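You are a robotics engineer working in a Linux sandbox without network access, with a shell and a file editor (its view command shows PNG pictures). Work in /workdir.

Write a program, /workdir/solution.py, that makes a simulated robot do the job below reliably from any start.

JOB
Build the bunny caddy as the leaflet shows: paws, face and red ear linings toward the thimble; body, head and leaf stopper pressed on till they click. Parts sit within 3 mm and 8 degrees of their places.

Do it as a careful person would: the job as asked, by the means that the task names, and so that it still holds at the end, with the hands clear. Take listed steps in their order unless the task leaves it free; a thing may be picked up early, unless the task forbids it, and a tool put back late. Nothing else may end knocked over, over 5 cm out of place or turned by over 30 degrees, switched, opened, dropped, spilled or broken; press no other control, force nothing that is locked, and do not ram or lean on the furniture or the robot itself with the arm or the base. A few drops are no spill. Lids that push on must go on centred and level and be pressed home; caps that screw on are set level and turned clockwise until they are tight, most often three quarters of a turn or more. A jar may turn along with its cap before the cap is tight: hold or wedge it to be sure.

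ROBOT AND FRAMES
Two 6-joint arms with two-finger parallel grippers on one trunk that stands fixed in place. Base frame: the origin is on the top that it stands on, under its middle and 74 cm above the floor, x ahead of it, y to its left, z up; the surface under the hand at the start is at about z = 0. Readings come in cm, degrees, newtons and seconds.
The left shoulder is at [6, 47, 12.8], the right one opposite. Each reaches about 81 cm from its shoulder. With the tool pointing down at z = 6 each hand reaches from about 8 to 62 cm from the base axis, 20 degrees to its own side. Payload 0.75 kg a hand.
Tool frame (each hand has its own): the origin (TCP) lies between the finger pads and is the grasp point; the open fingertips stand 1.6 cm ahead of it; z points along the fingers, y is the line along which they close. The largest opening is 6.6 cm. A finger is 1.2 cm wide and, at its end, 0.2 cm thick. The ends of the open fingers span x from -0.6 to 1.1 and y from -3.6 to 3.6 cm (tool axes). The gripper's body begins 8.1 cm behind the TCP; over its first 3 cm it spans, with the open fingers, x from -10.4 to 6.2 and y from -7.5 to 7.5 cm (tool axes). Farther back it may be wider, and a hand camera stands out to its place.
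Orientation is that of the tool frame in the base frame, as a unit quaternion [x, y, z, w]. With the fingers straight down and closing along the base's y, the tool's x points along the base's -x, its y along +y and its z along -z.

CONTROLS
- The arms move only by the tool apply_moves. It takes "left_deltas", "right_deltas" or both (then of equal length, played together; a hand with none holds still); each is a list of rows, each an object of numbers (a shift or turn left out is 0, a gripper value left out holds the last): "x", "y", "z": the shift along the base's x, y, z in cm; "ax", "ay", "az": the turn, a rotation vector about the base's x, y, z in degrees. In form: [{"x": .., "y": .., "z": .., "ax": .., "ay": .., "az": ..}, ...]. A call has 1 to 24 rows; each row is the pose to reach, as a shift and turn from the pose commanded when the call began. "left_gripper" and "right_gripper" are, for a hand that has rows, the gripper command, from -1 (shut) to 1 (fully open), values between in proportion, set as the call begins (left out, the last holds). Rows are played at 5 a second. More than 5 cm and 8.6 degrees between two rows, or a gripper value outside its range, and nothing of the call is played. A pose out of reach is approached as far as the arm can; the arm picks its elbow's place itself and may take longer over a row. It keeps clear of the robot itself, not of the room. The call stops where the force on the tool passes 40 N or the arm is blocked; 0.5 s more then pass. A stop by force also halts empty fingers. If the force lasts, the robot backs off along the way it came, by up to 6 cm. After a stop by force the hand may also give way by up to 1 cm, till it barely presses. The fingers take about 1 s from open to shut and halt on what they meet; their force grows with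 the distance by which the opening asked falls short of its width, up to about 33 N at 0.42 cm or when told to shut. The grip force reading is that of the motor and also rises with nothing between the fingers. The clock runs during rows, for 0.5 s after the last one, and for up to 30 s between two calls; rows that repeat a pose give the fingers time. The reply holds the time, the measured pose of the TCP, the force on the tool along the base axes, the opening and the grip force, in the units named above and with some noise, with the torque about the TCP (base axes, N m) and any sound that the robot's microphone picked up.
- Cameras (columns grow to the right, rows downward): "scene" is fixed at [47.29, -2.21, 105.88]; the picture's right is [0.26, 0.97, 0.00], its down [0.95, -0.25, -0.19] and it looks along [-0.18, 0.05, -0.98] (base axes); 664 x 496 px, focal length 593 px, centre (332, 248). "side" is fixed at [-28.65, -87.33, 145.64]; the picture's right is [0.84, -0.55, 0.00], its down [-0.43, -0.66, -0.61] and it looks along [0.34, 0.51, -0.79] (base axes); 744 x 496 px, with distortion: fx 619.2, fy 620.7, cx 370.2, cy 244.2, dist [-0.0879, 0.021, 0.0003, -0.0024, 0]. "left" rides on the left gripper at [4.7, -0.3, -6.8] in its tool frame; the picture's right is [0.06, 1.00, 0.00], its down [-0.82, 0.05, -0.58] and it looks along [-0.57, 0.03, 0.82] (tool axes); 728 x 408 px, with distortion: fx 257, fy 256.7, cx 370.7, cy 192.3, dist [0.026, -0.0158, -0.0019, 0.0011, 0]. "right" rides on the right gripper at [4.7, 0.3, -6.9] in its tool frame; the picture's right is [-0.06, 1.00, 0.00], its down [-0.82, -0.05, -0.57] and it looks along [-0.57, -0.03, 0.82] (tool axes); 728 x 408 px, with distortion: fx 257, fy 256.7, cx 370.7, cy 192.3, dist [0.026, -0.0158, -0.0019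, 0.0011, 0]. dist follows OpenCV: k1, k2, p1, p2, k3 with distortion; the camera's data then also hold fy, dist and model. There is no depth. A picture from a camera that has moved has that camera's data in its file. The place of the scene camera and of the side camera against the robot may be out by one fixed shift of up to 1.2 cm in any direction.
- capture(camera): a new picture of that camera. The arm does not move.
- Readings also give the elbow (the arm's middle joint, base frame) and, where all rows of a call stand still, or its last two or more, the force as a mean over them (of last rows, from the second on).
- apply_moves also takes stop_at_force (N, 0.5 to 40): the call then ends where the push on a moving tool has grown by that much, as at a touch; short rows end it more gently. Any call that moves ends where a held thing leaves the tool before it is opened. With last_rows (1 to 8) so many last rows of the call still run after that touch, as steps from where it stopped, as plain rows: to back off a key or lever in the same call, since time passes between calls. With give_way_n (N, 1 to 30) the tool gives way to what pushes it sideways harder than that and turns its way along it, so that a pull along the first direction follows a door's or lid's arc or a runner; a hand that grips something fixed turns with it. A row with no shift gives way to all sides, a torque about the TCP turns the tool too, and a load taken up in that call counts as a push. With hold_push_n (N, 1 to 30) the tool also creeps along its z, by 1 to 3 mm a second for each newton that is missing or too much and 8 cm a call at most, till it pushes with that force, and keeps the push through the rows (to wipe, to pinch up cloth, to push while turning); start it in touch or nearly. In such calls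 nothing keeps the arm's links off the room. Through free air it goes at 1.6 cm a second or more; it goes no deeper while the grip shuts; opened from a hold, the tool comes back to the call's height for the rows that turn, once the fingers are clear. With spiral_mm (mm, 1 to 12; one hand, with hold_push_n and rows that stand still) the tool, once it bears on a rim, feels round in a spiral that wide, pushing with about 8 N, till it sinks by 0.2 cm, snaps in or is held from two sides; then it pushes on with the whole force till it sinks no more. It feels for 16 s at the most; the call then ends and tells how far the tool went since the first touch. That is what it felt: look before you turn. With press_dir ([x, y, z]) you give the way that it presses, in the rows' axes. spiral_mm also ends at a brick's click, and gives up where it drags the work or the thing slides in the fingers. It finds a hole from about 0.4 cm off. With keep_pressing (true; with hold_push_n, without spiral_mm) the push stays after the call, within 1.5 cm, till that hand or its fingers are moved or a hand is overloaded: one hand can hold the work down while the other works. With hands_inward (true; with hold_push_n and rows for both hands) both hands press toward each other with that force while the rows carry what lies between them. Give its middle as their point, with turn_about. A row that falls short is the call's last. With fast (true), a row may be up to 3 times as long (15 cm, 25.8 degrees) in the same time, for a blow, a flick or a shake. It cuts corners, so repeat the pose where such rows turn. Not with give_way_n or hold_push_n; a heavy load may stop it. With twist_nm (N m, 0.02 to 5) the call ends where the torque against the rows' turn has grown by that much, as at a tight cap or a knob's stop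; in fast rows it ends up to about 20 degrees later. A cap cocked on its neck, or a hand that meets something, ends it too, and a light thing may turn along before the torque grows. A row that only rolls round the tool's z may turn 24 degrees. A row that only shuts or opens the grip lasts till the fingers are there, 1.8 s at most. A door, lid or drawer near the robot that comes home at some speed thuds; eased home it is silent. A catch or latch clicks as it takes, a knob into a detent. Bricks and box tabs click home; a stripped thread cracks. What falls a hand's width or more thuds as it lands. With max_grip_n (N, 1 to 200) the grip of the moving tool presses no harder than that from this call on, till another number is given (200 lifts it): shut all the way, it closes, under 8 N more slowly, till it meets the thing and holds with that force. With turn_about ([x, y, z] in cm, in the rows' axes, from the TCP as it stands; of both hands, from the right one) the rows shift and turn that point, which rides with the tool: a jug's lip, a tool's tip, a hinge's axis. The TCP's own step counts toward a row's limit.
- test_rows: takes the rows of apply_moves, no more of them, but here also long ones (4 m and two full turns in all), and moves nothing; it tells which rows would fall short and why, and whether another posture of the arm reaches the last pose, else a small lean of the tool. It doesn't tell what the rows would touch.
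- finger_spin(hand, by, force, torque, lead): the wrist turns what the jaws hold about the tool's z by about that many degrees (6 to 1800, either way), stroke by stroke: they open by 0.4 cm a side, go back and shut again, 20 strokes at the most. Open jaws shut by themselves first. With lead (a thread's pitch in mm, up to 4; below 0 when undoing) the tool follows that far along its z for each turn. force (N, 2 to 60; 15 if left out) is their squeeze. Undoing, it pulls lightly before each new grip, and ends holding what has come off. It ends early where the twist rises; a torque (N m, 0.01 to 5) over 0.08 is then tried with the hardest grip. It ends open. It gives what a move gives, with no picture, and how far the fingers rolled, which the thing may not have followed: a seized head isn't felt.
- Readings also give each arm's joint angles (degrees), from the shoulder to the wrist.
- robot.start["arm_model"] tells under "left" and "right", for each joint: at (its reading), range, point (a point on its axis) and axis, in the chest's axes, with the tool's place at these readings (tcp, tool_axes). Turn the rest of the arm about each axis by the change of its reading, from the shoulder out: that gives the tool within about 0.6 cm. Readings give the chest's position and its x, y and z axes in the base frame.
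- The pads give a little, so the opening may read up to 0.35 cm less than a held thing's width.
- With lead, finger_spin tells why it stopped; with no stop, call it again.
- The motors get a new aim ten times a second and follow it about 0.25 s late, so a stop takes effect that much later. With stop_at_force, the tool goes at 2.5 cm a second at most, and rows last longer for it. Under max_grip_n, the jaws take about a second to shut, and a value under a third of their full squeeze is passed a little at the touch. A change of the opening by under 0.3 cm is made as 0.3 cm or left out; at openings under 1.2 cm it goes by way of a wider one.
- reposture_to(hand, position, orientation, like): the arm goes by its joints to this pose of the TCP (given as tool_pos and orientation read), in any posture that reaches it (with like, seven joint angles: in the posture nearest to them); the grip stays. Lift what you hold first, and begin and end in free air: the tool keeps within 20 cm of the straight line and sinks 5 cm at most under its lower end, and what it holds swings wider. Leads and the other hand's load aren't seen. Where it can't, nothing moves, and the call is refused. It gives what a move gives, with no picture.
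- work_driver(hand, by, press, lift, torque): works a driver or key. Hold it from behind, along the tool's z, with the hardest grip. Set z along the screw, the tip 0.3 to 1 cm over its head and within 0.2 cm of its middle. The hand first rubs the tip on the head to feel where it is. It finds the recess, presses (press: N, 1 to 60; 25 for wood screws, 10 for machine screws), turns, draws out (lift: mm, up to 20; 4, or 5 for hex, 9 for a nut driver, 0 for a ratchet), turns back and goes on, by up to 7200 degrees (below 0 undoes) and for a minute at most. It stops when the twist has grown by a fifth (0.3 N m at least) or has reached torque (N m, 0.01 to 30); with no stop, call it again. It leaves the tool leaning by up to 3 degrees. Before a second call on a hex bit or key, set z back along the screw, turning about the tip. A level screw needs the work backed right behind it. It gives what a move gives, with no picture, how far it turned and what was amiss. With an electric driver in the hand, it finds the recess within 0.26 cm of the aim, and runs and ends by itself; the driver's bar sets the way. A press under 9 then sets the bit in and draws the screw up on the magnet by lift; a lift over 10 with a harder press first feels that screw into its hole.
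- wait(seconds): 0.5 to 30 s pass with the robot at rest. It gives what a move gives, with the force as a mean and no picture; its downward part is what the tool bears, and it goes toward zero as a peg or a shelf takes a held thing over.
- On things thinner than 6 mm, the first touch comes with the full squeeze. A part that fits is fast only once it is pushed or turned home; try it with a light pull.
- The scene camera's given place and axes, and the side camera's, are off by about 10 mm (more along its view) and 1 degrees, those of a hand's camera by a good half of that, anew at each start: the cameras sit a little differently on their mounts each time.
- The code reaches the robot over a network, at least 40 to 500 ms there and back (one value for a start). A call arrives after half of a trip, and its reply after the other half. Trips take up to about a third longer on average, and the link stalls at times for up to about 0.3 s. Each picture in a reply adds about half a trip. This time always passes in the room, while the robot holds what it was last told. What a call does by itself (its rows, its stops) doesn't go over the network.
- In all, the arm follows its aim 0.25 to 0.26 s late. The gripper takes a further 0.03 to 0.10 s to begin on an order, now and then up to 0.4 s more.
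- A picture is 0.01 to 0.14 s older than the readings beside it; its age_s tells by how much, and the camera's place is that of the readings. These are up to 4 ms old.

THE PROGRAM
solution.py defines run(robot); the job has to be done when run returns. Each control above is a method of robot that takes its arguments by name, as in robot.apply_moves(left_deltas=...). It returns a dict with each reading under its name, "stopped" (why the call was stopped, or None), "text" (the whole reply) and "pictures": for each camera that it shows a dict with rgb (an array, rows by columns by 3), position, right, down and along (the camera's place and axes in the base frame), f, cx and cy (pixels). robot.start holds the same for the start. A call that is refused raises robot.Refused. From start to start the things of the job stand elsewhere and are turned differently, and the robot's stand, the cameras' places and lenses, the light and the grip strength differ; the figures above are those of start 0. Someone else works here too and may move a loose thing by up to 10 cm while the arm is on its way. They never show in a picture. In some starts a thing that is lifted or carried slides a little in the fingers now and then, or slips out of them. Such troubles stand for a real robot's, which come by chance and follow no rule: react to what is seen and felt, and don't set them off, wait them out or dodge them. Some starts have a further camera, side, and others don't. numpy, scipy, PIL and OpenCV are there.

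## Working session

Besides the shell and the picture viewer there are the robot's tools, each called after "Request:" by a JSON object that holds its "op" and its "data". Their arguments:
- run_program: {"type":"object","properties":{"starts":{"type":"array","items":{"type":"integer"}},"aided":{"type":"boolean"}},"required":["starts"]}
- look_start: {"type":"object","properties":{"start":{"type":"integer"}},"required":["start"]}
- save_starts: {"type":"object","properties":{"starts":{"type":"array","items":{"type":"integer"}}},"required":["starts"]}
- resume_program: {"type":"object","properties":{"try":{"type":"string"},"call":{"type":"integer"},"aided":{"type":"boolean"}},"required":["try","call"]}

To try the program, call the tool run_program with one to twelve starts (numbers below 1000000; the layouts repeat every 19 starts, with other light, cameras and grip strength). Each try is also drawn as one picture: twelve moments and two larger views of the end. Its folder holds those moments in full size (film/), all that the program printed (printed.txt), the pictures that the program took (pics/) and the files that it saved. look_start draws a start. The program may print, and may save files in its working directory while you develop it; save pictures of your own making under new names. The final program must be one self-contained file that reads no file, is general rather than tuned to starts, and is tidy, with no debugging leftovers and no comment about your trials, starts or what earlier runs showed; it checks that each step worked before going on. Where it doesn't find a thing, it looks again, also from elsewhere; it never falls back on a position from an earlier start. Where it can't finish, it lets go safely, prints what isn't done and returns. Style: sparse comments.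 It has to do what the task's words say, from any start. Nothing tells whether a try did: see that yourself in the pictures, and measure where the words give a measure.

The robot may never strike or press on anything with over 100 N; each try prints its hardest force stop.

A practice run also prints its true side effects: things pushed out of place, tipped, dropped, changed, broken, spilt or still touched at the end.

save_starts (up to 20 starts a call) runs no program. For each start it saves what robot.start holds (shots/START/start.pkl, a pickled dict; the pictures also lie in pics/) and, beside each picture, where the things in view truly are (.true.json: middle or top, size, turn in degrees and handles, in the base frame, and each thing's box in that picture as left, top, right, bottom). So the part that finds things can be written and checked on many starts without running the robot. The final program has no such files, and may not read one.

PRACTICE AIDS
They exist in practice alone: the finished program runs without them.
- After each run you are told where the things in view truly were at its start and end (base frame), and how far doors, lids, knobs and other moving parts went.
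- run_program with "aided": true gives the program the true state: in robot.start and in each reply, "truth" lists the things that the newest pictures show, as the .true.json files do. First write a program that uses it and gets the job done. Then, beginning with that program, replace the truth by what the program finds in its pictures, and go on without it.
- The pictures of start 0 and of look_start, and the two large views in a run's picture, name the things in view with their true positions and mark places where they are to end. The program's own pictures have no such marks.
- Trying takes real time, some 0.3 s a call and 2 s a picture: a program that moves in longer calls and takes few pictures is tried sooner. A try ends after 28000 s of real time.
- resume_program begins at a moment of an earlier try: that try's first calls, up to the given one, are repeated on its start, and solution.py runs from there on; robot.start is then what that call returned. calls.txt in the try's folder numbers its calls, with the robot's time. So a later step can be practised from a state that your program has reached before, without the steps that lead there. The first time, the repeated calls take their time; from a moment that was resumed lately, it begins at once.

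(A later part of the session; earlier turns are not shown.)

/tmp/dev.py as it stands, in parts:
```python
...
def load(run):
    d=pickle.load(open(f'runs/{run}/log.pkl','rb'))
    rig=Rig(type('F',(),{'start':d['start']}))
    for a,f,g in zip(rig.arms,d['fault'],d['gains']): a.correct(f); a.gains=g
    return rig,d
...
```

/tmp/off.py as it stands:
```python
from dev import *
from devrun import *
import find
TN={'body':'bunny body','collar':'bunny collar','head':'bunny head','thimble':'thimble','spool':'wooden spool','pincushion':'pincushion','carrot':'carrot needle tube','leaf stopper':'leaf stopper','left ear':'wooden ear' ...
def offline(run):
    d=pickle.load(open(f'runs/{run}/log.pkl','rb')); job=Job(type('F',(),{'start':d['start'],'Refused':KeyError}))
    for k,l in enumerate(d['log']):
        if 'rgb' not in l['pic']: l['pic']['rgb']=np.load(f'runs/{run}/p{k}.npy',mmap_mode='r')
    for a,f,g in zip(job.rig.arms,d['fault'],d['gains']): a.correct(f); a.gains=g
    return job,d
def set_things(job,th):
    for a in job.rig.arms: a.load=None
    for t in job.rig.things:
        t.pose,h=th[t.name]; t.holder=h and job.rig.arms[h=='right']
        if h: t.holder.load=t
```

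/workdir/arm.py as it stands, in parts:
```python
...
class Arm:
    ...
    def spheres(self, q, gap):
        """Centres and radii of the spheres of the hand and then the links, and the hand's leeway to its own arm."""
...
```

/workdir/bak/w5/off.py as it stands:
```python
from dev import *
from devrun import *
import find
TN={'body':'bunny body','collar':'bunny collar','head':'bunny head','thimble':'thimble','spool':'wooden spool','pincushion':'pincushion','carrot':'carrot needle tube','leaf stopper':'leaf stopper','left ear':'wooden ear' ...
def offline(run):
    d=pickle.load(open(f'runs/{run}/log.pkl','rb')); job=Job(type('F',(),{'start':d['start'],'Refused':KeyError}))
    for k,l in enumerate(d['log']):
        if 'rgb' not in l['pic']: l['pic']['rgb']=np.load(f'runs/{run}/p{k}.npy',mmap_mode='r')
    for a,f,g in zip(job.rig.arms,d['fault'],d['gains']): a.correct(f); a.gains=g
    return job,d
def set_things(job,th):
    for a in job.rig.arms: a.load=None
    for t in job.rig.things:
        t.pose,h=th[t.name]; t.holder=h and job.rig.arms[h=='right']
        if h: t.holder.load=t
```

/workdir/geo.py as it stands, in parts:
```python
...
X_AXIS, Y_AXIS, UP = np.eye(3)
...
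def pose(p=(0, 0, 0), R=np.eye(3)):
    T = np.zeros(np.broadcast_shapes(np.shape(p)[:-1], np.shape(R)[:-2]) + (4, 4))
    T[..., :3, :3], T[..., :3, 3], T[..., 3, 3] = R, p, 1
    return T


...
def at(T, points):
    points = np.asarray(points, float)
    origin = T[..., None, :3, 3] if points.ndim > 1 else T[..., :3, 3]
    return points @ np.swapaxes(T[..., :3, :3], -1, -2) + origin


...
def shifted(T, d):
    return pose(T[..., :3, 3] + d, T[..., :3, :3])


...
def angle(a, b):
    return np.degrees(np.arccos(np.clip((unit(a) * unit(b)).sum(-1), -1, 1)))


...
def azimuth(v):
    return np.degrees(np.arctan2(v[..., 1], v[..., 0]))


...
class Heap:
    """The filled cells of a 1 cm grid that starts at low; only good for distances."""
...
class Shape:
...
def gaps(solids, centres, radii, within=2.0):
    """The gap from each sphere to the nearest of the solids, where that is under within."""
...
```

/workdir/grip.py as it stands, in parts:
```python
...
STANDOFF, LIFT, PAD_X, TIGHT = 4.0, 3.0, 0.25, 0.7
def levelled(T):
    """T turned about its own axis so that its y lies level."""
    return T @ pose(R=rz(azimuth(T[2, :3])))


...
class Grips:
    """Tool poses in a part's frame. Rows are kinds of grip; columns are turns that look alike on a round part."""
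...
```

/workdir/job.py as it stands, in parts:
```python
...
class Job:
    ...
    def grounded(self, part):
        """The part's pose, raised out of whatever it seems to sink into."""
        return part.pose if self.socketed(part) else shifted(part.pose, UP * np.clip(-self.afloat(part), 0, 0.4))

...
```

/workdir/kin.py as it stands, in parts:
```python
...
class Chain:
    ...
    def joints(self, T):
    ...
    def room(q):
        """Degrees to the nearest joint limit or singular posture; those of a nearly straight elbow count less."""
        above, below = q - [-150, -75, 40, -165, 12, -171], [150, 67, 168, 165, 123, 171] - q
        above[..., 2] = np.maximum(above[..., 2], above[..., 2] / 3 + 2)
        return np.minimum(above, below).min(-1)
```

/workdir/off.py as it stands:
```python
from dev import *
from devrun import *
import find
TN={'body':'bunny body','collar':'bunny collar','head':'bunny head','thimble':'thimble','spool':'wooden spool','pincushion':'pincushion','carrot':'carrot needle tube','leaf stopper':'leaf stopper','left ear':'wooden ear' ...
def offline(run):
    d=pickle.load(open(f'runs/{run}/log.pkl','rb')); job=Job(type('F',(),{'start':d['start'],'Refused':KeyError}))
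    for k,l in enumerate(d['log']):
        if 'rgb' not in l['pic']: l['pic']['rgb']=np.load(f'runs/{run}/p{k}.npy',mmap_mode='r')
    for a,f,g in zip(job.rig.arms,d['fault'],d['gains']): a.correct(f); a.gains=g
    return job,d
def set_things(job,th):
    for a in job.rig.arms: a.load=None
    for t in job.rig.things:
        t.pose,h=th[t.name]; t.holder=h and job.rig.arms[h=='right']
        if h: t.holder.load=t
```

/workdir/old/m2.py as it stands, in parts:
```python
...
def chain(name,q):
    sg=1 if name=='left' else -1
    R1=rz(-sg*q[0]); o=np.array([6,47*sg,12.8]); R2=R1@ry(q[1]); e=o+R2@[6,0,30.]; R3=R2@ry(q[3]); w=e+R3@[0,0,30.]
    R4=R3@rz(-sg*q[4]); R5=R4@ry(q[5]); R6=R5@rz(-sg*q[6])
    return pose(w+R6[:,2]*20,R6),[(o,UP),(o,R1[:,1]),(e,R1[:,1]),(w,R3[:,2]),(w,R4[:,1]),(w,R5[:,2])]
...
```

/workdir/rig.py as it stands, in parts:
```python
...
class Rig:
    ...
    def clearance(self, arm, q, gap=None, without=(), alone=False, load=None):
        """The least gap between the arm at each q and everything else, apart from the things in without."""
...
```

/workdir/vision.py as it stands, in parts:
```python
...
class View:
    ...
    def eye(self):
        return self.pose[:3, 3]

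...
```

```bash
cd /workdir && cat kin.py vision.py
```

```text
from geo import *


# ---------------------------------------------------------------- kinematics

class Chain:
    """Joints: waist, shoulder, elbow, forearm roll, wrist pitch, tool roll."""

    def __init__(self, model, chest):
        points, at_ = np.array(model['point']), model['at']
        self.side = np.sign(points[1, 1])
        self.signs = np.array([-self.side, 1, 1, -self.side, 1, -self.side])
        self.shoulder = points[1] + np.round(chest, 1)
        self.upper, self.fore = norm(points[3] - points[1]), norm(points[5] - points[3])
        self.hand = norm(model['tcp'] - points[5])
        self.crank = angle(points[3] - points[1], UP) * np.sign(
            (points[3] - points[1]) @ rz(-self.side * at_[0])[:, 0]) - at_[1]

    def forward(self, q):
        """Tool pose, and a point on and the direction of each joint's axis."""
        q = np.asarray(q, float)
        waist = rz(q[..., 0])
        elbow = self.shoulder + self.upper * (waist @ ry(q[..., 1] + self.crank))[..., 2]
        fore = waist @ ry(q[..., 1] + q[..., 2]) @ rz(q[..., 3])
        wrist = elbow + self.fore * fore[..., 2]
        R = fore @ ry(q[..., 4]) @ rz(q[..., 5])
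        shoulder = self.shoulder + 0 * elbow
        points = np.stack([shoulder, shoulder, elbow, wrist, wrist, wrist], -2)
        axes = np.stack([waist[..., 2], waist[..., 1], waist[..., 1], fore[..., 2], fore[..., 1], R[..., 2]], -2)
        return pose(wrist + self.hand * R[..., 2], R), points, axes

    def tool(self, q):
        return self.forward(q)[0]

    def joints(self, T):
        w = T[..., :3, 3] - self.hand * T[..., :3, 2] - self.shoulder
        a, b = self.upper, self.fore
        bend = np.arccos(np.clip(((w * w).sum(-1) - a * a - b * b) / (2 * a * b), -1, 1))
        lean = np.arctan2(norm(w[..., :2]), w[..., 2]) - np.arctan2(b * np.sin(bend), a + b * np.cos(bend))
        waist = np.degrees(np.arctan2(w[..., 1], w[..., 0]))
        M = np.swapaxes(rz(waist) @ ry(np.degrees(lean + bend)), -1, -2) @ T[..., :3, :3]
        return np.stack([waist, np.degrees(lean) - self.crank, np.degrees(bend) + self.crank,
                         np.degrees(np.arctan2(M[..., 1, 2], M[..., 0, 2])),
                         np.degrees(np.arccos(np.clip(M[..., 2, 2], -1, 1))),
                         np.degrees(np.arctan2(M[..., 2, 1], -M[..., 2, 0]))], -1)

    @staticmethod
    def room(q):
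        """Degrees to the nearest joint limit or singular posture; those of a nearly straight elbow count less."""
        above, below = q - [-150, -75, 40, -165, 12, -171], [150, 67, 168, 165, 123, 171] - q
        above[..., 2] = np.maximum(above[..., 2], above[..., 2] / 3 + 2)
        return np.minimum(above, below).min(-1)
from parts import *


# ---------------------------------------------------------------- pictures

# Log red/green and blue/green of each paint, and their spread in strength and in hue.
PAINTS = {TABLE: (0.09, -0.17, 0.035, 0.03), CREAM: (0.09, -0.175, 0.04, 0.03), MINT: (-0.2, -0.14, 0.04, 0.03),
          WOOD: (0.18, -0.31, 0.065, 0.035), BLUE: (-0.19, 0.17, 0.07, 0.035), WHITE: (0.02, -0.04, 0.05, 0.04),
          PINK: (0.38, 0.055, 0.06, 0.04), ROSE: (0.59, 0.12, 0.09, 0.05), RED: (0.6, 0.1, 0.15, 0.06),
          PURPLE: (0.33, 0.44, 0.12, 0.05), GOLD: (0.28, -1.0, 0.25, 0.09), BRASS: (0.26, -0.87, 0.24, 0.09),
          ORANGE: (0.57, -0.72, 0.15, 0.07), GREEN: (-0.46, -0.42, 0.1, 0.05), BROWN: (0.3, -0.2, 0.07, 0.04),
          FELT: (-0.04, 0.05, 0.04, 0.03)}
CHROMA = np.array([PAINTS.get(paint, (9, 9, 1, 1)) for paint in range(FELT + 1)], 'f4')
HUE = unit(CHROMA[:, :2]).astype('f4')


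def likeness(F, paint):
    """How well the colours F (log brightness and chroma) pass for that paint, from 0 to 1."""
    c, hue = CHROMA[paint], HUE[paint]
    u, v = F[..., 1] - c[..., 0], F[..., 2] - c[..., 1]
    d = ((u * hue[..., 0] + v * hue[..., 1]) / c[..., 2]) ** 2 + ((v * hue[..., 0] - u * hue[..., 1]) / c[..., 3]) ** 2
    return 1 / (1 + (d / 6) ** 2)


def contrast(A, B):
    return np.sqrt((A[..., 0] - B[..., 0]) ** 2 + 6 * ((A[..., 1] - B[..., 1]) ** 2 + (A[..., 2] - B[..., 2]) ** 2))


def agreement(A, B, inner, outer):
    """How well the colours on the two sides of an edge match the paints expected there."""
    darker = np.clip((A[..., 0] - B[..., 0] - 0.15) / 0.25, 0, 1)
    unlike = 1 - np.where(np.isin(inner, (CREAM, WOOD, WHITE)), 0, 0.7) * likeness(B, inner)
    other = np.where(outer == DARK, darker, np.where(outer == NONE, unlike, 0.25 + 0.75 * likeness(B, outer)))
    return likeness(A, inner) * other


class View:
    """A hand camera's picture, with the camera's pose and the robot's own bulk at that moment."""

    def __init__(self, picture, T, gains=1, tools=None, robot=()):
        self.pose = self.reckoned = T
        self.tools = tools
        self.f = np.array([picture['f'], picture.get('fy', picture['f'])])
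        self.centre = np.array([picture['cx'], picture['cy']]) - 0.5
        self.dist = np.array(picture.get('dist', np.zeros(5)), float)
        self.size = np.array(picture['rgb'].shape[1::-1])
        r, g, b = cv2.split(cv2.GaussianBlur(picture['rgb'] * np.float32(gains), (0, 0), 0.7) + np.float32(8))
        self.image = cv2.merge([np.log((r + g + b) / 3), np.log(r / g), np.log(b / g)])
        cells = self.size // 4
        depth = cast_all(robot, self.eye, self.rays(grid(*map(np.arange, cells)) * 4 + 1.5))[0]
        self.blocked = cv2.erode(np.minimum(depth, 1e3).reshape(cells).T.astype('f4'), np.ones((3, 3), 'u1'))

    @property
    def eye(self):
        return self.pose[:3, 3]

    def block_dark(self):
        """Takes all large dark patches for the robot."""
        dark = cv2.resize(self.image[..., 0], self.blocked.shape[::-1], interpolation=cv2.INTER_AREA) < np.log(75)
        dark = cv2.morphologyEx(dark.astype('u1'), cv2.MORPH_OPEN, np.ones((4, 4), 'u1'))
        self.blocked[cv2.dilate(dark, np.ones((5, 5), 'u1')) > 0] = 0

    def pixels(self, X):
        C = (X - self.eye) @ self.pose[:3, :3]
        x, y = (np.clip(C[..., i] / np.maximum(C[..., 2], 1e-3), -1.7, 1.7) for i in (0, 1))
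        r = x * x + y * y
        k1, k2, p1, p2, k3 = self.dist
        g = 1 + r * (k1 + r * (k2 + r * k3))
        return np.stack([x * g + 2 * p1 * x * y + p2 * (r + 2 * x * x),
                         y * g + p1 * (r + 2 * y * y) + 2 * p2 * x * y], -1) * self.f + self.centre

    def rays(self, uv):
        K = np.array([[self.f[0], 0, self.centre[0]], [0, self.f[1], self.centre[1]], [0, 0, 1]])
        flat = cv2.undistortPoints(np.asarray(uv, float).reshape(-1, 1, 2), K, self.dist).reshape(-1, 2)
        return unit(np.c_[flat, np.ones(len(flat))]) @ self.pose[:3, :3].T

    def shows(self, X, uv=None):
        uv = self.pixels(X) if uv is None else uv
        inside = ((uv > 4) & (uv < self.size - 5)).all(-1) & ((X - self.eye) @ self.pose[:3, 2] > 1)
        cell = (np.where(inside[..., None], uv, 0) // 4).astype(int)
        return inside & (self.blocked[cell[..., 1], cell[..., 0]] > norm(X - self.eye))

    def colours(self, uv):
        flat = uv.reshape(-1, 2).astype('f4')
        padded = np.pad(flat, ((0, 1024 - len(flat) % 1024), (0, 0))).reshape(-1, 1024, 2)
        F = cv2.remap(self.image, padded, None, cv2.INTER_LINEAR, borderMode=cv2.BORDER_REPLICATE)
        return F.reshape(-1, 3)[:len(flat)].reshape(*uv.shape[:-1], 3)


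def white_balance(view):
    """Gains that give the commonest colour on the table's plane the table's own."""
    X = grid(np.arange(0, 45, 0.5), np.arange(-45, 45, 0.5), [0])
    F = view.colours(view.pixels(X[view.shows(X)]))
    chroma = F[F[:, 0] > np.log(90), 1:] - CHROMA[TABLE, :2]
    cast = np.zeros(2)
    for width in (0.2, 0.12, 0.06, 0.04):
        near = norm(chroma - cast) < width
        if near.any():
            cast = np.median(chroma[near], 0)
    return np.exp(-1.05 * np.array([cast[0], 0, cast[1]]))


class Edges:
    """The edges of a shape that a view should show: points, pixels, normals and the paints beside them."""

    def __init__(self, view, shape, T, others=(), most=None):
        eye = view.eye
        P, ways = shape.lines(at(inv(T), eye))
        self.index = np.flatnonzero(np.isfinite(P[:, 0]))
        X = at(T, P[self.index])
        shown = view.shows(X)
        self.index, X = self.index[shown], X[shown]
        ways, depth, D = unit(ways[self.index] @ T[:3, :3].T), norm(X - eye), unit(X - eye)
        aside = unit(np.cross(D, ways))
        rays = unit(np.vstack([D - aside * 1.3 / view.f[0], D + aside * 1.3 / view.f[0]]))
        (ta, tb), (pa, pb), (na, nb) = (np.split(a, 2) for a in cast_all([(shape, T), *others], eye, rays))
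        with np.errstate(invalid='ignore'):
            step = np.abs(ta - tb) > 0.8
            keep = np.abs(np.minimum(ta, tb) - depth) < np.maximum(0.9, 0.2 * np.sqrt(depth))
        keep &= np.maximum(ta, tb) > depth - 0.25
        keep &= (pa != pb) | step | ((na * nb).sum(1) < 0.6)
        swap = (pa <= DARK) | ((pb > DARK) & (tb < ta))
        keep &= np.where(swap, pb, pa) > DARK
        keep = np.flatnonzero(keep)
        if most and len(keep) > most:
            keep = keep[np.linspace(0, len(keep) - 1, most).astype(int)]
        self.index, self.points, self.depth = self.index[keep], X[keep], depth[keep]
        self.inner, self.outer = np.where(swap, pb, pa)[keep], np.where(swap, pa, pb)[keep]
        self.crease = ((pa == pb) & ~step)[keep]
        self.pixels = view.pixels(self.points)
        along = view.pixels(self.points + 0.01 * ways[keep]) - self.pixels
        out = view.pixels(self.points + 0.01 * np.where(swap[:, None], -aside, aside)[keep]) - self.pixels
        normal = unit(along[:, ::-1] * [-1, 1])
        self.normal = normal * np.sign((out * normal).sum(1))[:, None]

    def seek(self, view, reach):
        """How far along its normal each edge is found, and how surely."""
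        s = np.arange(-reach - 2.5, reach + 2.6, 0.5)
        line = self.pixels[:, None] + s[:, None] * self.normal[:, None]
        along = 1.2 * self.normal[:, None, ::-1] * [-1, 1]
        F = (view.colours(line - along) + view.colours(line) + view.colours(line + along)) / 3
        match = agreement(F[:, :-10], F[:, 10:], self.inner[:, None], self.outer[:, None])
        strength = np.clip((contrast(F[:, 3:-7], F[:, 7:-3]) - 0.03) / 0.1, 0, 1)
        linear = np.exp(F[..., :1]) * np.concatenate([np.ones_like(F[..., :1]), F[..., 1:]], -1)
        slope = contrast(linear[:, 3:-5], linear[:, 5:-3])
        before, here, after = slope[:, :-2], slope[:, 1:-1], slope[:, 2:]
        sure = match * strength * ((here >= before) & (here >= after))
        s = s[5:-5]
        i, n = (sure * here ** 0.3 * np.exp(-0.6 * (s / reach) ** 2)).argmax(1), np.arange(len(F))
        a, b, c = before[n, i], here[n, i], after[n, i]
        return s[i] + np.clip(0.25 * (a - c) / np.minimum(a - 2 * b + c, -1e-6), -0.25, 0.25), sure[n, i]


class Fit:
    """Moves things, and with sway the cameras too, till their edges lie on those in the views.

    give maps each thing to how far it may shift (cm) and turn (degrees) along its own axes, or along the
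    tool's while it is held. score tells what share of a thing's edges was found, count how many there were.
    """

    def __init__(self, give, views, others=(), reaches=(5, 3, 2), sway=(0.04, 0.12)):
        things = list(give)
        first = {thing: thing.pose for thing in things}
        axes = [np.kron(np.eye(2), t.pose[:3, :3].T if t.holder else np.eye(3)) / give[t] for t in things]
        stiffness = block_diag(*(A @ A.T for A in axes), *[np.diag(np.repeat(sway, 3) ** -2.0)] * len(views))
        for reach in reaches:
            blocks = [block for k, view in enumerate(views)
                      for block in self.measure(things, len(things) + k, view, others, reach)]
            pull = stiffness @ np.concatenate(
                [offset(self.about(t, inv(t.pose) @ first[t]), np.eye(4)) for t in things]
                + [offset(view.reckoned, view.pose) for view in views])
            step = np.zeros(len(pull))
            for k in range(4):
                H, g = stiffness.copy(), pull.copy()
                for _, columns, J, found, sure, worth in blocks:
                    width = max(0.7, reach / (1.5 + k))
                    w = 2 * sure * worth / (1 + ((found - J @ step[columns]) / width) ** 2) ** 2
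                    H[np.ix_(columns, columns)] += J.T @ (J * w[:, None])
                    g[columns] += J.T @ (w * found)
                step = np.linalg.solve(H, g)
            moves = step.reshape(-1, 6)
            for thing, move in zip(things, moves):
                thing.pose = thing.pose @ self.about(thing, nudged(np.eye(4), move), -1)
            for view, move in zip(views, moves[len(things):]):
                view.pose = nudged(view.pose, move)
        hits, self.count = dict.fromkeys(things, 0.0), dict.fromkeys(things, 0.0)
        for thing, columns, J, found, sure, worth in blocks:
            hits[thing] += (worth * sure * np.exp(-0.5 * (found - J @ step[columns]) ** 2)).sum()
            self.count[thing] += worth.sum()
        self.score = {thing: hits[thing] / (self.count[thing] + 3) for thing in things}

    @staticmethod
    def about(thing, T, sign=1):
        middle = pose(sign * thing.shape.middle)
        return inv(middle) @ T @ middle

    @staticmethod
    def measure(things, slot, view, others, reach):
        solids = [(thing.shape, thing.placed(view.tools)) for thing in (*things, *others)]
        for k, thing in enumerate(things):
            shape, T = solids[k]
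            edges = Edges(view, shape, T, solids[:k] + solids[k + 1:])
            if len(edges.points) < 4:
                continue
            X = edges.points
            rate = np.stack([((view.pixels(X + 1e-3 * a) - edges.pixels) * edges.normal).sum(1) * 1e3
                             for a in np.eye(3)], 1)
            J = np.c_[rate @ T[:3, :3], np.radians(np.cross(X - at(T, shape.middle), rate)) @ T[:3, :3],
                      -rate, -np.radians(np.cross(X - view.eye, rate))]
            worth = np.minimum(1, 15 / edges.depth) * np.where(edges.crease, 0.4, 1)
            yield (thing, np.r_[6 * k:6 * k + 6, 6 * slot:6 * slot + 6], J, *edges.seek(view, reach), worth)


def match(shape, poses, shifts, views, others=(), blur=0.25):
    """How well the shape agrees with the views at each pose (rows) moved by each shift (columns)."""
    total, count = np.zeros((len(poses), len(shifts))), np.full((len(poses), 1), 10.0)
    for i, T in enumerate(poses):
        middle = at(T, shape.middle)
        for view in views:
            edges = Edges(view, shape, T, others, most=90)
            if len(edges.points) < 4:
                continue
            uv = edges.pixels + (view.pixels(middle + shifts) - view.pixels(middle))[:, None]
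            aside = edges.normal * np.maximum(1.5, blur * view.f[0] / edges.depth)[:, None]
            A, B = view.colours(uv - aside), view.colours(uv + aside)
            worth = np.where(edges.crease, 0.3, 1)
            total[i] += (agreement(A, B, edges.inner, edges.outer) * np.clip(contrast(A, B) / 0.2, 0, 1)) @ worth
            count[i] += worth.sum()
    return total / count
```

View /workdir/runs/022_start49/film/11_572s.png

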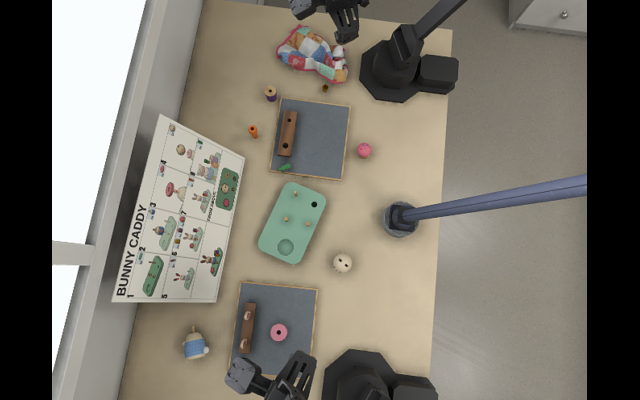

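```bash
cd /workdir && cat > t35.py <<'E'
# why no grip: stages of rate for a part at the end of a run
from off import *
run,name=sys.argv[1:3]
job,d=offline(run); set_things(job,d['log'][-1]['things']); sc=job.scout; rig=job.rig
ck=pickle.load(open(f'runs/{run}/ck.pkl','rb'))['ck']; st=list(ck.values())[-1]
rig.unknown=sc.heaps=[(Shape(Heap(*h)),np.eye(4)) for h in st.get('heaps',[])]
p=[p for p in job.parts if p.name==name][0]
print('leaflet',sc.leaflet.pose[:3,3],azimuth(sc.leaflet.pose[:3,0]),'heaps',[(h[0].low,h[0].high) for h in sc.heaps])
for t in rig.things:
    if t.pose is not None: print(t.name,at(t.pose,t.shape.middle).round(1),end='; ')
print()
g=Grips(rig,p); T=job.grounded(p)
for arm in rig.arms:
    arm.q=arm.home
    tools=(T if p.faced else levelled(T))@g.poses
    tilt=angle(tools[...,:3,2],-UP)
    valid=g.fits&(tilt<min(100,56+6*T[2,3]))&(np.abs(tools[...,2,1])<0.45)
    ways=np.stack([tools[valid],tools[valid]@pose(-UP*STANDOFF),shifted(tools[valid],UP*LIFT)],1)
    q=arm.joints(ways); room=arm.chain.room(q).min(1)
    gap=g.width[np.nonzero(valid)[0]]+TIGHT
    clear=np.min([rig.clearance(arm,q[:,k],gap,(p,),alone=True) for k in range(3)],0)
    print(arm.name,valid.sum(),'room',np.sort(room)[-5:],'n',(room>2.25).sum(),'clear',np.sort(clear[room>2.25])[-5:])
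    for i in np.argsort(-room)[:4]: print(q[i,0].round(),tilt[valid][i].round(),clear[i].round(2))
E
OMP_NUM_THREADS=1 python t35.py 022_start49 body
```

```text
leaflet [47.99  7.83  0.  ] -91.904691068295 heaps [(array([  0. , -70. ,   0.3]), array([64. , 71. ,  9.3]))]
base [30.4  4.6  3.6]; leaflet [57.6  7.5 13.2]; bunny board [31.6 34.2  1.1]; notions board [ 28.5 -21.6   1.2]; body [51.5 39.3  2.5]; collar [30.1 34.7  1.3]; head [15.1 14.4  2.2]; right ear [38.5 37.8  4.5]; left ear [38.6 30.9  4.4]; thimble [ 26.  -37.9   1.1]; spool [ 42.1 -33.4   2.1]; pincushion [ 12.2 -19.4   2.1]; carrot [ 45.1 -20.2   3.3]; leaf stopper [ 34.9 -11.3   1.6]; 
left 29 room [27.31 27.41 27.48 27.53 32.36] n 14 clear [-2.42 -2.31 -2.24 -2.1  -0.91]
[-22.  35.  85.  35.  78.  29.] 39.0 -3.98
[-24.  39.  80.  38.  86.  28.] 46.0 -5.57
[-24.  40.  80.  38.  85.  28.] 46.0 -5.46
[-24.  40.  81.  38.  85.  28.] 46.0 -5.25
right 29 room [-8.45 -8.05 -8.03 -7.82 -7.82] n 0 clear []
[ 59.  75.  11.  19.  58. 123.] 39.0 -9.0
[ 60.  74.  11.  19.  58. -56.] 39.0 -9.0
[ 55.  75.  11.  42.  91. -52.] 40.0 -9.0
[ 57.  75.  11.  33.  63. -61.] 43.0 -9.0
```

```bash
cd /workdir && cat >> t35.py <<'E'
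arm=rig.arms[0]
tools=(T if p.faced else levelled(T))@g.poses
print('T',T.round(2))
tilt=angle(tools[...,:3,2],-UP)
for lim in (0.45,0.6):
  valid=g.fits&(tilt<min(100,56+6*T[2,3]))&(np.abs(tools[...,2,1])<lim)
  print(lim,valid.sum(),g.fits.sum(),g.fits.size)
tl=tools[valid]; q=arm.joints(tl); gap=g.width[np.nonzero(valid)[0]]+TIGHT
for i in np.argsort(tilt[valid])[:30]:
    c,r,own=arm.spheres(q[i],gap[i])
    w={t.name:gaps([(t.shape,t.pose)],c,r).min() for t in rig.things if t is not p and t.pose is not None}; w['table']=(c[:,2]-r).min()
    k=sorted(w,key=w.get)[:2]
    print(tl[i,:3,2].round(2),'ytilt',tl[i,2,1].round(2),'room',arm.chain.room(q[i]).round(),q[i].round(),[(n,round(w[n],1)) for n in k])
E
OMP_NUM_THREADS=1 python t35.py 022_start49 body | tail -36
```

```text
T [[ 0.25 -0.9   0.35 50.48]
 [-0.12 -0.39 -0.91 43.28]
 [ 0.96  0.18 -0.2   3.24]
 [ 0.    0.    0.    1.  ]]
0.45 29 10542 18144
0.6 167 10542 18144
[-0.43 -0.26 -0.87] ytilt 0.5 room 21.0 [   1.   46.   61.  -19.  101. -117.] [('table', np.float64(0.3)), ('base', np.float64(2.0))]
[-0.43 -0.26 -0.87] ytilt -0.5 room 19.0 [  1.  47.  59. -19. 102.  63.] [('table', np.float64(0.6)), ('base', np.float64(2.0))]
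[-0.43 -0.26 -0.87] ytilt 0.5 room 20.0 [   1.   46.   60.  -19.  101. -117.] [('table', np.float64(0.6)), ('base', np.float64(2.0))]
[-0.43 -0.26 -0.87] ytilt 0.5 room 20.0 [   1.   46.   60.  -19.  102. -117.] [('table', np.float64(0.8)), ('base', np.float64(2.0))]
[-0.43 -0.26 -0.87] ytilt -0.5 room 19.0 [  1.  47.  59. -19. 102.  63.] [('table', np.float64(0.8)), ('base', np.float64(2.0))]
[-0.49 -0.14 -0.86] ytilt -0.5 room 13.0 [ -2.  50.  53. -13. 107.  61.] [('table', np.float64(0.6)), ('base', np.float64(2.0))]
[-0.49 -0.14 -0.86] ytilt 0.5 room 14.0 [  -1.   49.   54.  -13.  107. -118.] [('table', np.float64(0.6)), ('base', np.float64(2.0))]
[-0.49 -0.14 -0.86] ytilt 0.5 room 15.0 [  -1.   49.   55.  -13.  106. -118.] [('table', np.float64(0.3)), ('base', np.float64(2.0))]
[-0.49 -0.14 -0.86] ytilt 0.5 room 13.0 [  -1.   50.   53.  -13.  108. -118.] [('table', np.float64(0.8)), ('base', np.float64(2.0))]
[-0.49 -0.14 -0.86] ytilt -0.5 room 12.0 [ -2.  50.  52. -13. 108.  61.] [('table', np.float64(0.8)), ('base', np.float64(2.0))]
[-0.36 -0.37 -0.86] ytilt 0.5 room 24.0 [   4.   43.   66.  -24.   96. -114.] [('table', np.float64(0.8)), ('base', np.float64(2.0))]
[-0.36 -0.37 -0.86] ytilt -0.5 room 23.0 [  3.  44.  65. -24.  96.  65.] [('table', np.float64(0.8)), ('base', np.float64(2.0))]
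[-0.36 -0.37 -0.86] ytilt -0.5 room 23.0 [  3.  44.  65. -24.  96.  65.] [('table', np.float64(0.5)), ('base', np.float64(2.0))]
[-0.36 -0.37 -0.86] ytilt 0.5 room 24.0 [   4.   43.   66.  -24.   96. -114.] [('table', np.float64(0.5)), ('base', np.float64(2.0))]
[-0.36 -0.37 -0.86] ytilt 0.5 room 24.0 [   4.   43.   67.  -24.   95. -114.] [('table', np.float64(0.3)), ('base', np.float64(2.0))]
[-0.36 -0.37 -0.86] ytilt -0.5 room 24.0 [  3.  43.  66. -24.  95.  65.] [('table', np.float64(0.3)), ('base', np.float64(2.0))]
[-0.54 -0.02 -0.84] ytilt -0.5 room 5.0 [ -4.  54.  45.  -8. 114.  60.] [('table', np.float64(0.7)), ('leaflet', np.float64(1.7))]
[-0.54 -0.02 -0.84] ytilt 0.5 room 7.0 [  -4.   53.   47.   -8.  114. -119.] [('table', np.float64(0.7)), ('base', np.float64(2.0))]
[-0.54 -0.02 -0.84] ytilt -0.5 room 6.0 [ -4.  54.  46.  -8. 114.  61.] [('table', np.float64(0.5)), ('leaflet', np.float64(1.7))]
[-0.54 -0.02 -0.84] ytilt 0.5 room 8.0 [  -4.   53.   48.   -8.  113. -119.] [('table', np.float64(0.5)), ('base', np.float64(2.0))]
[-0.29 -0.47 -0.83] ytilt -0.5 room 26.0 [  6.  41.  71. -30.  91.  68.] [('table', np.float64(0.5)), ('base', np.float64(2.0))]
[-0.29 -0.47 -0.83] ytilt 0.5 room 26.0 [   6.   41.   72.  -30.   91. -111.] [('table', np.float64(0.5)), ('base', np.float64(2.0))]
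[-0.29 -0.47 -0.83] ytilt 0.5 room 26.0 [   6.   41.   72.  -30.   91. -111.] [('table', np.float64(0.7)), ('base', np.float64(2.0))]
[-0.29 -0.47 -0.83] ytilt -0.5 room 26.0 [  6.  41.  71. -30.  91.  68.] [('table', np.float64(0.7)), ('base', np.float64(2.0))]
[ 0.34  0.46 -0.82] ytilt 0.48 room 43.0 [-21.  23. 103.  40.  55.  22.] [('leaflet', np.float64(-0.1)), ('right ear', np.float64(0.6))]
[-0.58  0.1  -0.81] ytilt 0.5 room 2.0 [  -6.   58.   39.   -2.  121. -119.] [('table', np.float64(0.7)), ('base', np.float64(2.0))]
[-0.58  0.1  -0.81] ytilt 0.5 room 2.0 [  -6.   58.   40.   -2.  120. -119.] [('table', np.float64(0.5)), ('base', np.float64(2.0))]
[-0.58  0.1  -0.81] ytilt -0.5 room 1.0 [ -7.  59.  38.  -2. 121.  61.] [('leaflet', np.float64(0.2)), ('table', np.float64(0.7))]
[-0.58  0.1  -0.81] ytilt -0.5 room 2.0 [ -7.  58.  39.  -2. 120.  61.] [('leaflet', np.float64(0.2)), ('table', np.float64(0.5))]
[-0.21 -0.57 -0.79] ytilt -0.5 room 28.0 [  8.  39.  77. -36.  86.  72.] [('table', np.float64(0.5)), ('base', np.float64(2.0))]
```

```bash
cd /workdir && cat moved.py; ls runs | tail -50 | tr '\n' ' '; grep -h "FOUND" runs/0{18,19,20,22}_start*/dev.txt | cut -c1-120 | awk '{k=$4 $5; if(k!=last) print; last=k}' | head -50
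```

```text
# moved.py run [upto] : changes in the truth over the pictures
import pickle,sys,numpy as np
d=pickle.load(open(f'runs/{sys.argv[1]}/log.pkl','rb')); last={}; upto=int(sys.argv[2]) if len(sys.argv)>2 else 9999
for k,l in enumerate(d['log']):
    if l['n']>upto: break
    for t in l['truth'] or []:
        c=np.array(t.get('centre',t.get('top')),float); name=t['name']
        if 'ear' in name: continue
        if name in last:
            c0,y0,n0=last[name]
            if np.linalg.norm(c-c0)>0.35 and (c[2]<5 and c0[2]<5): print(f'calls {n0}-{l["n"]} p{k} {name}',c0,'->',c,y0,t.get('yaw'))
        last[name]=(c,t.get('yaw'),l['n'])
010_start1 011_start1 012_start1 013_start1 014_start1 015_start1 016_start1 017_start0 017_start2 017_start3 017_start4 017_start5 017_start6 018_start10 018_start11 018_start12 018_start13 018_start14 018_start15 018_start7 018_start8 018_start9 019_start16 019_start17 019_start18 019_start19 019_start21 019_start22 019_start27 019_start31 019_start32 020_start16 020_start20 020_start24 020_start25 020_start26 020_start36 020_start40 020_start41 020_start46 021_start0 022_start38 022_start42 022_start47 022_start48 022_start49 022_start50 022_start51 022_start52 022_start53  293 p62  FOUND head [43.9 21.3  3.1] tilt 0 ([43.9, 20.9, 3.2], 134.0, 0)
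 117 p40  FOUND body [22.  53.3  2.1] tilt 102 ([23.0, 53.4, 2.0], 104.0, 101)
 196 p50  FOUND head [48.8 33.4  2. ] tilt 0 ([49.1, 33.2, 2.4], -86.0, 0)
 269 p56  FOUND head [16.2 33.7  2.3] tilt 0 ([16.1, 33.7, 2.4], -71.0, 0)
 257 p55  FOUND head [41.3 16.2  2.4] tilt 130 ([42.3, 15.8, 2.2], -18.0, 131)
 499 p91  FOUND left ear [ 22.1 -36.    0.6] tilt 89 ([36.5, 1.7, 16.1], -93.0, 21)
 474 p96  FOUND spool [ 33.8 -42.6   2.3] tilt 4 ([33.4, -42.7, 2.1], 134.0, 0)
 545 p107 FOUND base [31.29 -0.79 -0.  ]
 582 p116 FOUND spool [31.1 -8.4  4.5] tilt 4 ([31.1, -8.6, 4.4], 71.0, 0)
 848 p158 FOUND left ear [33.9  0.4 16. ] tilt 20 ([34.0, 0.3, 16.1], -111.0, 21)
 189 p47  FOUND collar [29.4 39.9  1.3] tilt 0 ([29.7, 39.8, 1.3], -103.0, 0)
 575 p129 FOUND thimble [ 26.9 -15.4   1.9] tilt 0 ([27.1, -15.5, 1.9], 39.0, 0)
 695 p124 FOUND base [25.5   8.06  0.  ]
 774 p140 FOUND pincushion [ 37.9 -21.8   2.7] tilt 66 ([38.7, -21.8, 2.7], -133.0, 68)
1043 p188 FOUND right ear [27.   5.7 16.2] tilt 19 ([27.9, 5.8, 16.1], -102.0, 19)
 262 p54  FOUND head [24.9  5.3  2.3] tilt 0 ([24.6, 5.2, 2.4], 109.0, 0)
 559 p107 FOUND spool [ 35.7 -38.4   2.3] tilt 0 ([35.5, -38.3, 2.1], 172.0, 0)
 240 p55  FOUND head [54.1 25.9  2.2] tilt 0 ([54.0, 26.1, 2.4], -62.0, 0)
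 845 p146 FOUND leaf stopper [ 43.2 -17.6   1.6] tilt 84 ([44.0, -17.7, 1.6], 35.0, 85)
 349 p78  FOUND base [33.76  0.75 -0.  ]
 135 p41  FOUND body [14.  18.5  2.1] tilt 102 ([14.8, 18.5, 2.1], 77.0, 101)
 196 p51  FOUND body [ 18.9 -23.2   2.8] tilt 102 ([19.6, -23.2, 2.9], -97.0, 101)
 107 p37  FOUND body [38.1 44.5  2.4] tilt 101 ([38.8, 44.5, 2.3], 119.0, 101)
 743 p127 FOUND carrot [44.1  0.3  1. ] tilt 86 ([44.7, 0.3, 1.1], -2.0, 85)
 502 p125 FOUND right ear [15.9 42.  -0.4] tilt 100 ([34.9, 28.7, 4.4], -88.0, 0)
 180 p49  FOUND collar [24.8 33.3  1.2] tilt 0 ([24.7, 33.7, 1.3], -89.0, 0)
 110 p40  FOUND body [51.5 39.2  2.4] tilt 102 ([51.2, 39.5, 2.4], -27.0, 101)
 156 p43  FOUND body [ 30.7 -30.6   5. ] tilt 0 ([31.2, -30.5, 5.0], -163.0, 0)
 182 p46  FOUND collar [30.8 30.   1.1] tilt 0 ([31.0, 29.8, 1.3], -90.0, 0)
```

```bash
cd /workdir && grep -v " servo" runs/022_start47/dev.txt | cut -c1-330 | sed -n '/\[head\]/,$p' | head -70
```

```text
 280 p60  [head] t 647 cpu 55
 288 p62    confirm 2 0.57 [ 0.11 -0.32 -0.42 -3.73 -0.18  3.05] at [34.2 35.8  3.8] tilt 4 ([34.6, 35.7, 4.4], -88.0, 0)
 294 p62  pick right ear True left seat score -0.7 tilts 32 18 h 4.6 cost 0.16 w 0.6 gap 0.48
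 297 p63    regard 1 True 0.40 n 98 d [-0.26  0.11  0.01 -1.26 -3.6  -0.44]
 308 p66    measure 3 [0.48 0.83 0.7 ] n [238 354 340] d [ 0.14 -0.07 -0.45  0.74  4.05  0.42] 
 317 p66    sink mouth 1.25 -> 0.78 rot [ 2.   1.8 -0.6] h/side/Fz 261/12/4 205/4/4 196/8/4 156/10/5 138/4/2 129/7/4 89/6/4 80/31/6 78/38/9 []
 322 p68    measure 2 [0.23 0.79 0.57] n [363 243 184] d [0. 0. 0. 0. 0. 0.] 
 339 p72    measure 4 [0.17 0.84 0.74] n [744 416 383] d [0. 0. 0. 0. 0. 0.] 
 339 p72  inspect right ear False False LOST
 353 p77    close look right ear [29.3  2.9 16.3] 2
 362 p79    close look right ear [ 38.8 -22.1   2. ] 2
 382 p86    close look right ear [14.5 39.7  1. ] 2
 389 p88    close look right ear [ 17.8 -45.    0.6] 2
 415 p97    close look right ear [ 29.4 -46.8   0.5] 2
 421 p99    close look right ear [ 18.3 -42.3   0.4] 2
 422 p99  find TROUBLE the right ear was not found
 422 p99  advance TROUBLE the right ear was not found
 437 p104   close look right ear [29.3  2.5 16. ] 2
 446 p106   close look right ear [ 39.1 -26.4   0.5] 2
 464 p113   close look right ear [ -8.5 -18.1   1.7] 2
 471 p115   close look right ear [ 11.5 -38.4   0.9] 2
 502 p125   close look right ear [16.4 42.   0.7] 2
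 502 p125 FOUND right ear [15.9 42.  -0.4] tilt 100 ([34.9, 28.7, 4.4], -88.0, 0)
 502 p125 advance TROUBLE no grip was found for the right ear
 517 p130   close look right ear [16.7 42.2  0.2] 2
 523 p132   close look right ear [39.2 32.4  1.3] 2
 536 p137   close look right ear [ 39.5 -22.9   1.4] 2
 542 p139   close look right ear [ 20.  -12.7   0.3] 2
 573 p151   close look right ear [ 42.2 -56.6   1.7] 2
 579 p153   close look right ear [ 18.3 -42.3   0.5] 2
 586 p155   close look right ear [ 25.6 -35.7  -0. ] 2
 586 p155 FOUND right ear [ 25.2 -35.6   0.3] tilt 97 ([29.8, 2.2, 16.4], -91.0, 31)
 586 p155 advance TROUBLE no grip was found for the right ear
 602 p160   close look right ear [ 46.6 -10.3   0.6] 2
 611 p162   close look right ear [21.2 17.2  0.9] 2
 627 p167   close look right ear [ 39.2 -25.5   0.3] 2
 633 p169   close look right ear [ 20.  -34.7   0.3] 2
 662 p181   close look right ear [15.1 41.2  1. ] 2
 669 p183   close look right ear [ 40.3 -23.6   0. ] 2
 676 p185   close look right ear [ 16.6 -41.4   0.4] 2
 676 p185 find TROUBLE the right ear was not found
 676 p185 advance TROUBLE the right ear was not found
 678 p185 mount TROUBLE gave up on the right ear: the right ear was not found
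 678 p185 STOPPED gave up on the right ear: the right ear was not found
```

```bash
cd /workdir && cat show.py; OMP_NUM_THREADS=1 python show.py 022_start47 60 72 "right ear" 6 330
```

```text
# show.py run first last [radius] : overlay final (or next-picture) beliefs on pictures
from off import *
job,d=offline(sys.argv[1]); L=d['log']; a,b=int(sys.argv[2]),int(sys.argv[3]); name=sys.argv[4]; r=float(sys.argv[5]); size=int(sys.argv[6]) if len(sys.argv)>6 else 450
L=L[a:b or None]; nxt=d['log'][b]['things'] if b and b<len(d['log']) else d['things']; ims=[]
for l in L:
    v=view_of(job.rig,l); set_things(job,nxt if len(sys.argv)<=7 else l['things']); p=[t for t in job.rig.things if t.name==name][0]
    so=[(t.shape,t.placed(v.tools)) for t in job.rig.things if t.pose is not None]
    ims.append(crop(v,so,at(p.placed(v.tools),p.shape.middle*.6),r,size))
mosaic(ims,min(len(ims),1800//size),'view/a.png')Traceback (most recent call last):
  File "/workdir/show.py", line 8, in <module>
    ims.append(crop(v,so,at(p.placed(v.tools),p.shape.middle*.6),r,size))
                         ~~^^^^^^^^^^^^^^^^^^^^^^^^^^^^^^^^^^^^^
  File "/workdir/geo.py", line 77, in at
    origin = T[..., None, :3, 3] if points.ndim > 1 else T[..., :3, 3]
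                                                         ~^^^^^^^^^^^^
TypeError: 'NoneType' object is not subscriptable
```

```bash
cd /workdir && for f in runs/0{19,20,22}_start*/dev.txt; do grep -v " servo" $f | grep -A12 "pick .* ear True" | grep -E "sink mouth 1.25" | sed "s/^/${f:5:11} /" | sed 's/rot.*h\/side\/Fz//' | awk '{printf "%s %s %s |", $1,$2,$8; for(i=NF-5;i<NF;i++) printf " %s",$i; print ""}'; done
```

```text
019_start17 470 -0.05 | 25/14/7 8/16/8 -4/23/11 -4/25/12 -5/23/8
019_start17 651 -0.03 | 45/13/4 11/14/5 -1/16/9 -3/14/9 -3/12/12
019_start18 413 0.06 | 36/6/5 7/7/5 6/8/10 6/10/11 6/10/12
019_start18 467 -0.00 | 41/11/4 9/14/5 -0/16/10 0/18/11 -0/18/12
019_start19 339 0.02 | 67/8/4 15/8/3 1/11/5 0/11/6 2/8/-1
019_start19 392 -0.08 | 10/19/6 -7/22/13 -7/21/3 -7/21/3 -8/26/13
019_start21 329 0.05 | 47/9/3 7/12/7 7/16/5 6/25/11 5/28/13
019_start21 377 -0.02 | 24/15/6 2/15/3 -1/13/11 -1/13/13 -2/10/11
019_start22 360 -0.01 | 66/9/5 2/9/8 0/12/9 0/12/10 -1/15/10
019_start22 433 -0.01 | 17/21/-5 2/19/-2 0/8/2 1/3/8 -1/7/14
019_start27 356 0.04 | 32/8/4 6/9/4 6/9/5 5/8/7 4/9/8
019_start27 402 1.09 | 136/12/2 122/27/5 110/29/10 110/33/12 109/35/14
019_start27 424 1.02 | 130/12/1 115/7/4 113/18/5 104/23/10 102/25/12
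019_start27 448 -0.08 | 25/15/1 -6/15/0 -6/8/1 -8/6/10 -8/8/10
019_start31 475 0.02 | 34/20/4 5/23/4 -0/29/4 0/28/6 2/25/8
019_start31 521 0.02 | 85/9/4 2/8/8 2/7/10 1/10/11 2/9/11
019_start32 379 -0.09 | 7/18/5 6/25/4 5/29/4 -9/42/11 -9/40/11
019_start32 452 -0.19 | -1/15/5 -14/21/9 -14/23/12 -19/25/14 -19/26/14
020_start16 401 -0.34 | -15/10/4 -34/11/3 -34/12/5 -34/12/4 -34/13/7
020_start16 457 -0.14 | 24/15/-1 -15/11/-2 -14/3/4 -13/8/3 -14/9/4
020_start20 371 0.12 | 49/4/5 15/2/5 14/2/7 12/4/9 12/6/12
020_start20 422 -0.06 | 22/9/1 7/9/3 -5/10/4 -6/12/5 -6/14/6
020_start24 362 -0.06 | 34/8/6 6/10/2 -6/9/7 -6/8/2 -6/9/9
020_start24 422 -0.03 | 17/9/-2 -0/15/-0 1/22/8 -1/32/10 -3/40/9
020_start25 355 -0.03 | 20/18/4 -2/10/8 -3/11/8 -3/13/11 -3/12/12
020_start25 406 0.14 | 33/10/5 15/14/0 15/16/8 15/15/12 14/15/12
020_start26 350 1.28 | 129/14/-3 137/9/2 128/4/7 129/6/9 128/6/7
020_start26 370 0.90 | 121/6/5 100/7/5 95/15/6 91/13/8 90/13/12
020_start26 393 -0.01 | 24/12/5 1/8/10 1/9/7 1/10/10 -1/11/11
020_start26 442 -0.04 | 17/8/5 -2/9/10 -2/8/13 -3/9/14 -4/7/15
020_start36 440 0.06 | 59/5/6 16/9/5 5/11/9 5/5/5 6/3/5
020_start36 490 -0.05 | 30/5/4 -2/4/4 -3/5/1 -3/7/12 -5/14/14
020_start40 480 -0.05 | 20/7/5 4/9/5 -4/12/4 -4/12/9 -5/14/10
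020_start40 533 -0.16 | 66/5/5 -6/14/6 -13/14/5 -17/11/13 -16/11/14
020_start41 366 0.09 | 33/8/5 23/9/5 10/13/9 10/13/9 9/16/11
020_start41 414 1.03 | 126/1/-5 104/7/-3 104/14/-3 104/16/-0 103/22/8
020_start41 440 -0.00 | 67/4/6 9/14/6 1/11/10 0/12/14 -0/10/15
020_start46 504 -0.04 | 25/7/6 2/0/8 -2/14/15 -3/18/20 -4/21/21
020_start46 551 -0.05 | 26/8/5 4/10/5 -3/9/12 -4/7/14 -5/4/16
022_start38 426 -0.24 | -11/6/3 -27/4/4 -23/10/6 -24/9/6 -24/10/7
022_start38 478 -0.10 | 36/10/3 4/13/4 0/30/5 -5/36/10 -10/45/13
022_start42 353 0.06 | 34/5/4 9/20/4 7/23/4 7/28/1 6/30/5
022_start42 396 1.00 | 124/17/5 102/20/5 102/23/8 101/27/12 100/31/13
022_start42 419 -0.03 | 30/9/4 4/13/4 2/12/3 -2/7/12 -3/3/13
022_start47 317 0.78 | 138/4/2 129/7/4 89/6/4 80/31/6 78/38/9
022_start48 361 0.03 | 19/8/4 2/9/7 2/9/8 2/10/9 3/9/9
022_start48 407 -0.00 | 18/10/5 15/13/3 7/12/7 0/10/12 -0/7/14
022_start50 619 -0.01 | 25/10/1 0/9/5 -1/9/6 -2/11/8 -1/10/4
022_start50 674 -0.04 | 34/17/3 -4/16/4 -4/15/7 -4/15/8 -4/13/9
022_start51 418 0.59 | 136/7/4 126/5/4 79/13/4 77/16/9 59/9/6
022_start51 471 -0.30 | 2/10/5 -17/8/5 -28/8/7 -29/9/13 -30/5/14
022_start52 353 -0.10 | 20/13/3 5/24/0 4/25/4 -9/25/7 -10/28/8
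022_start52 396 1.12 | 132/5/0 126/19/5 113/14/3 113/26/6 112/31/5
022_start52 421 -0.04 | 19/26/5 -4/28/8 -4/27/8 -4/28/10 -4/27/11
022_start53 371 0.05 | 41/4/3 5/7/0 6/8/1 6/9/5 5/17/10
022_start53 426 0.01 | 36/5/-4 12/5/-2 -0/5/1 1/14/4 1/16/3
```

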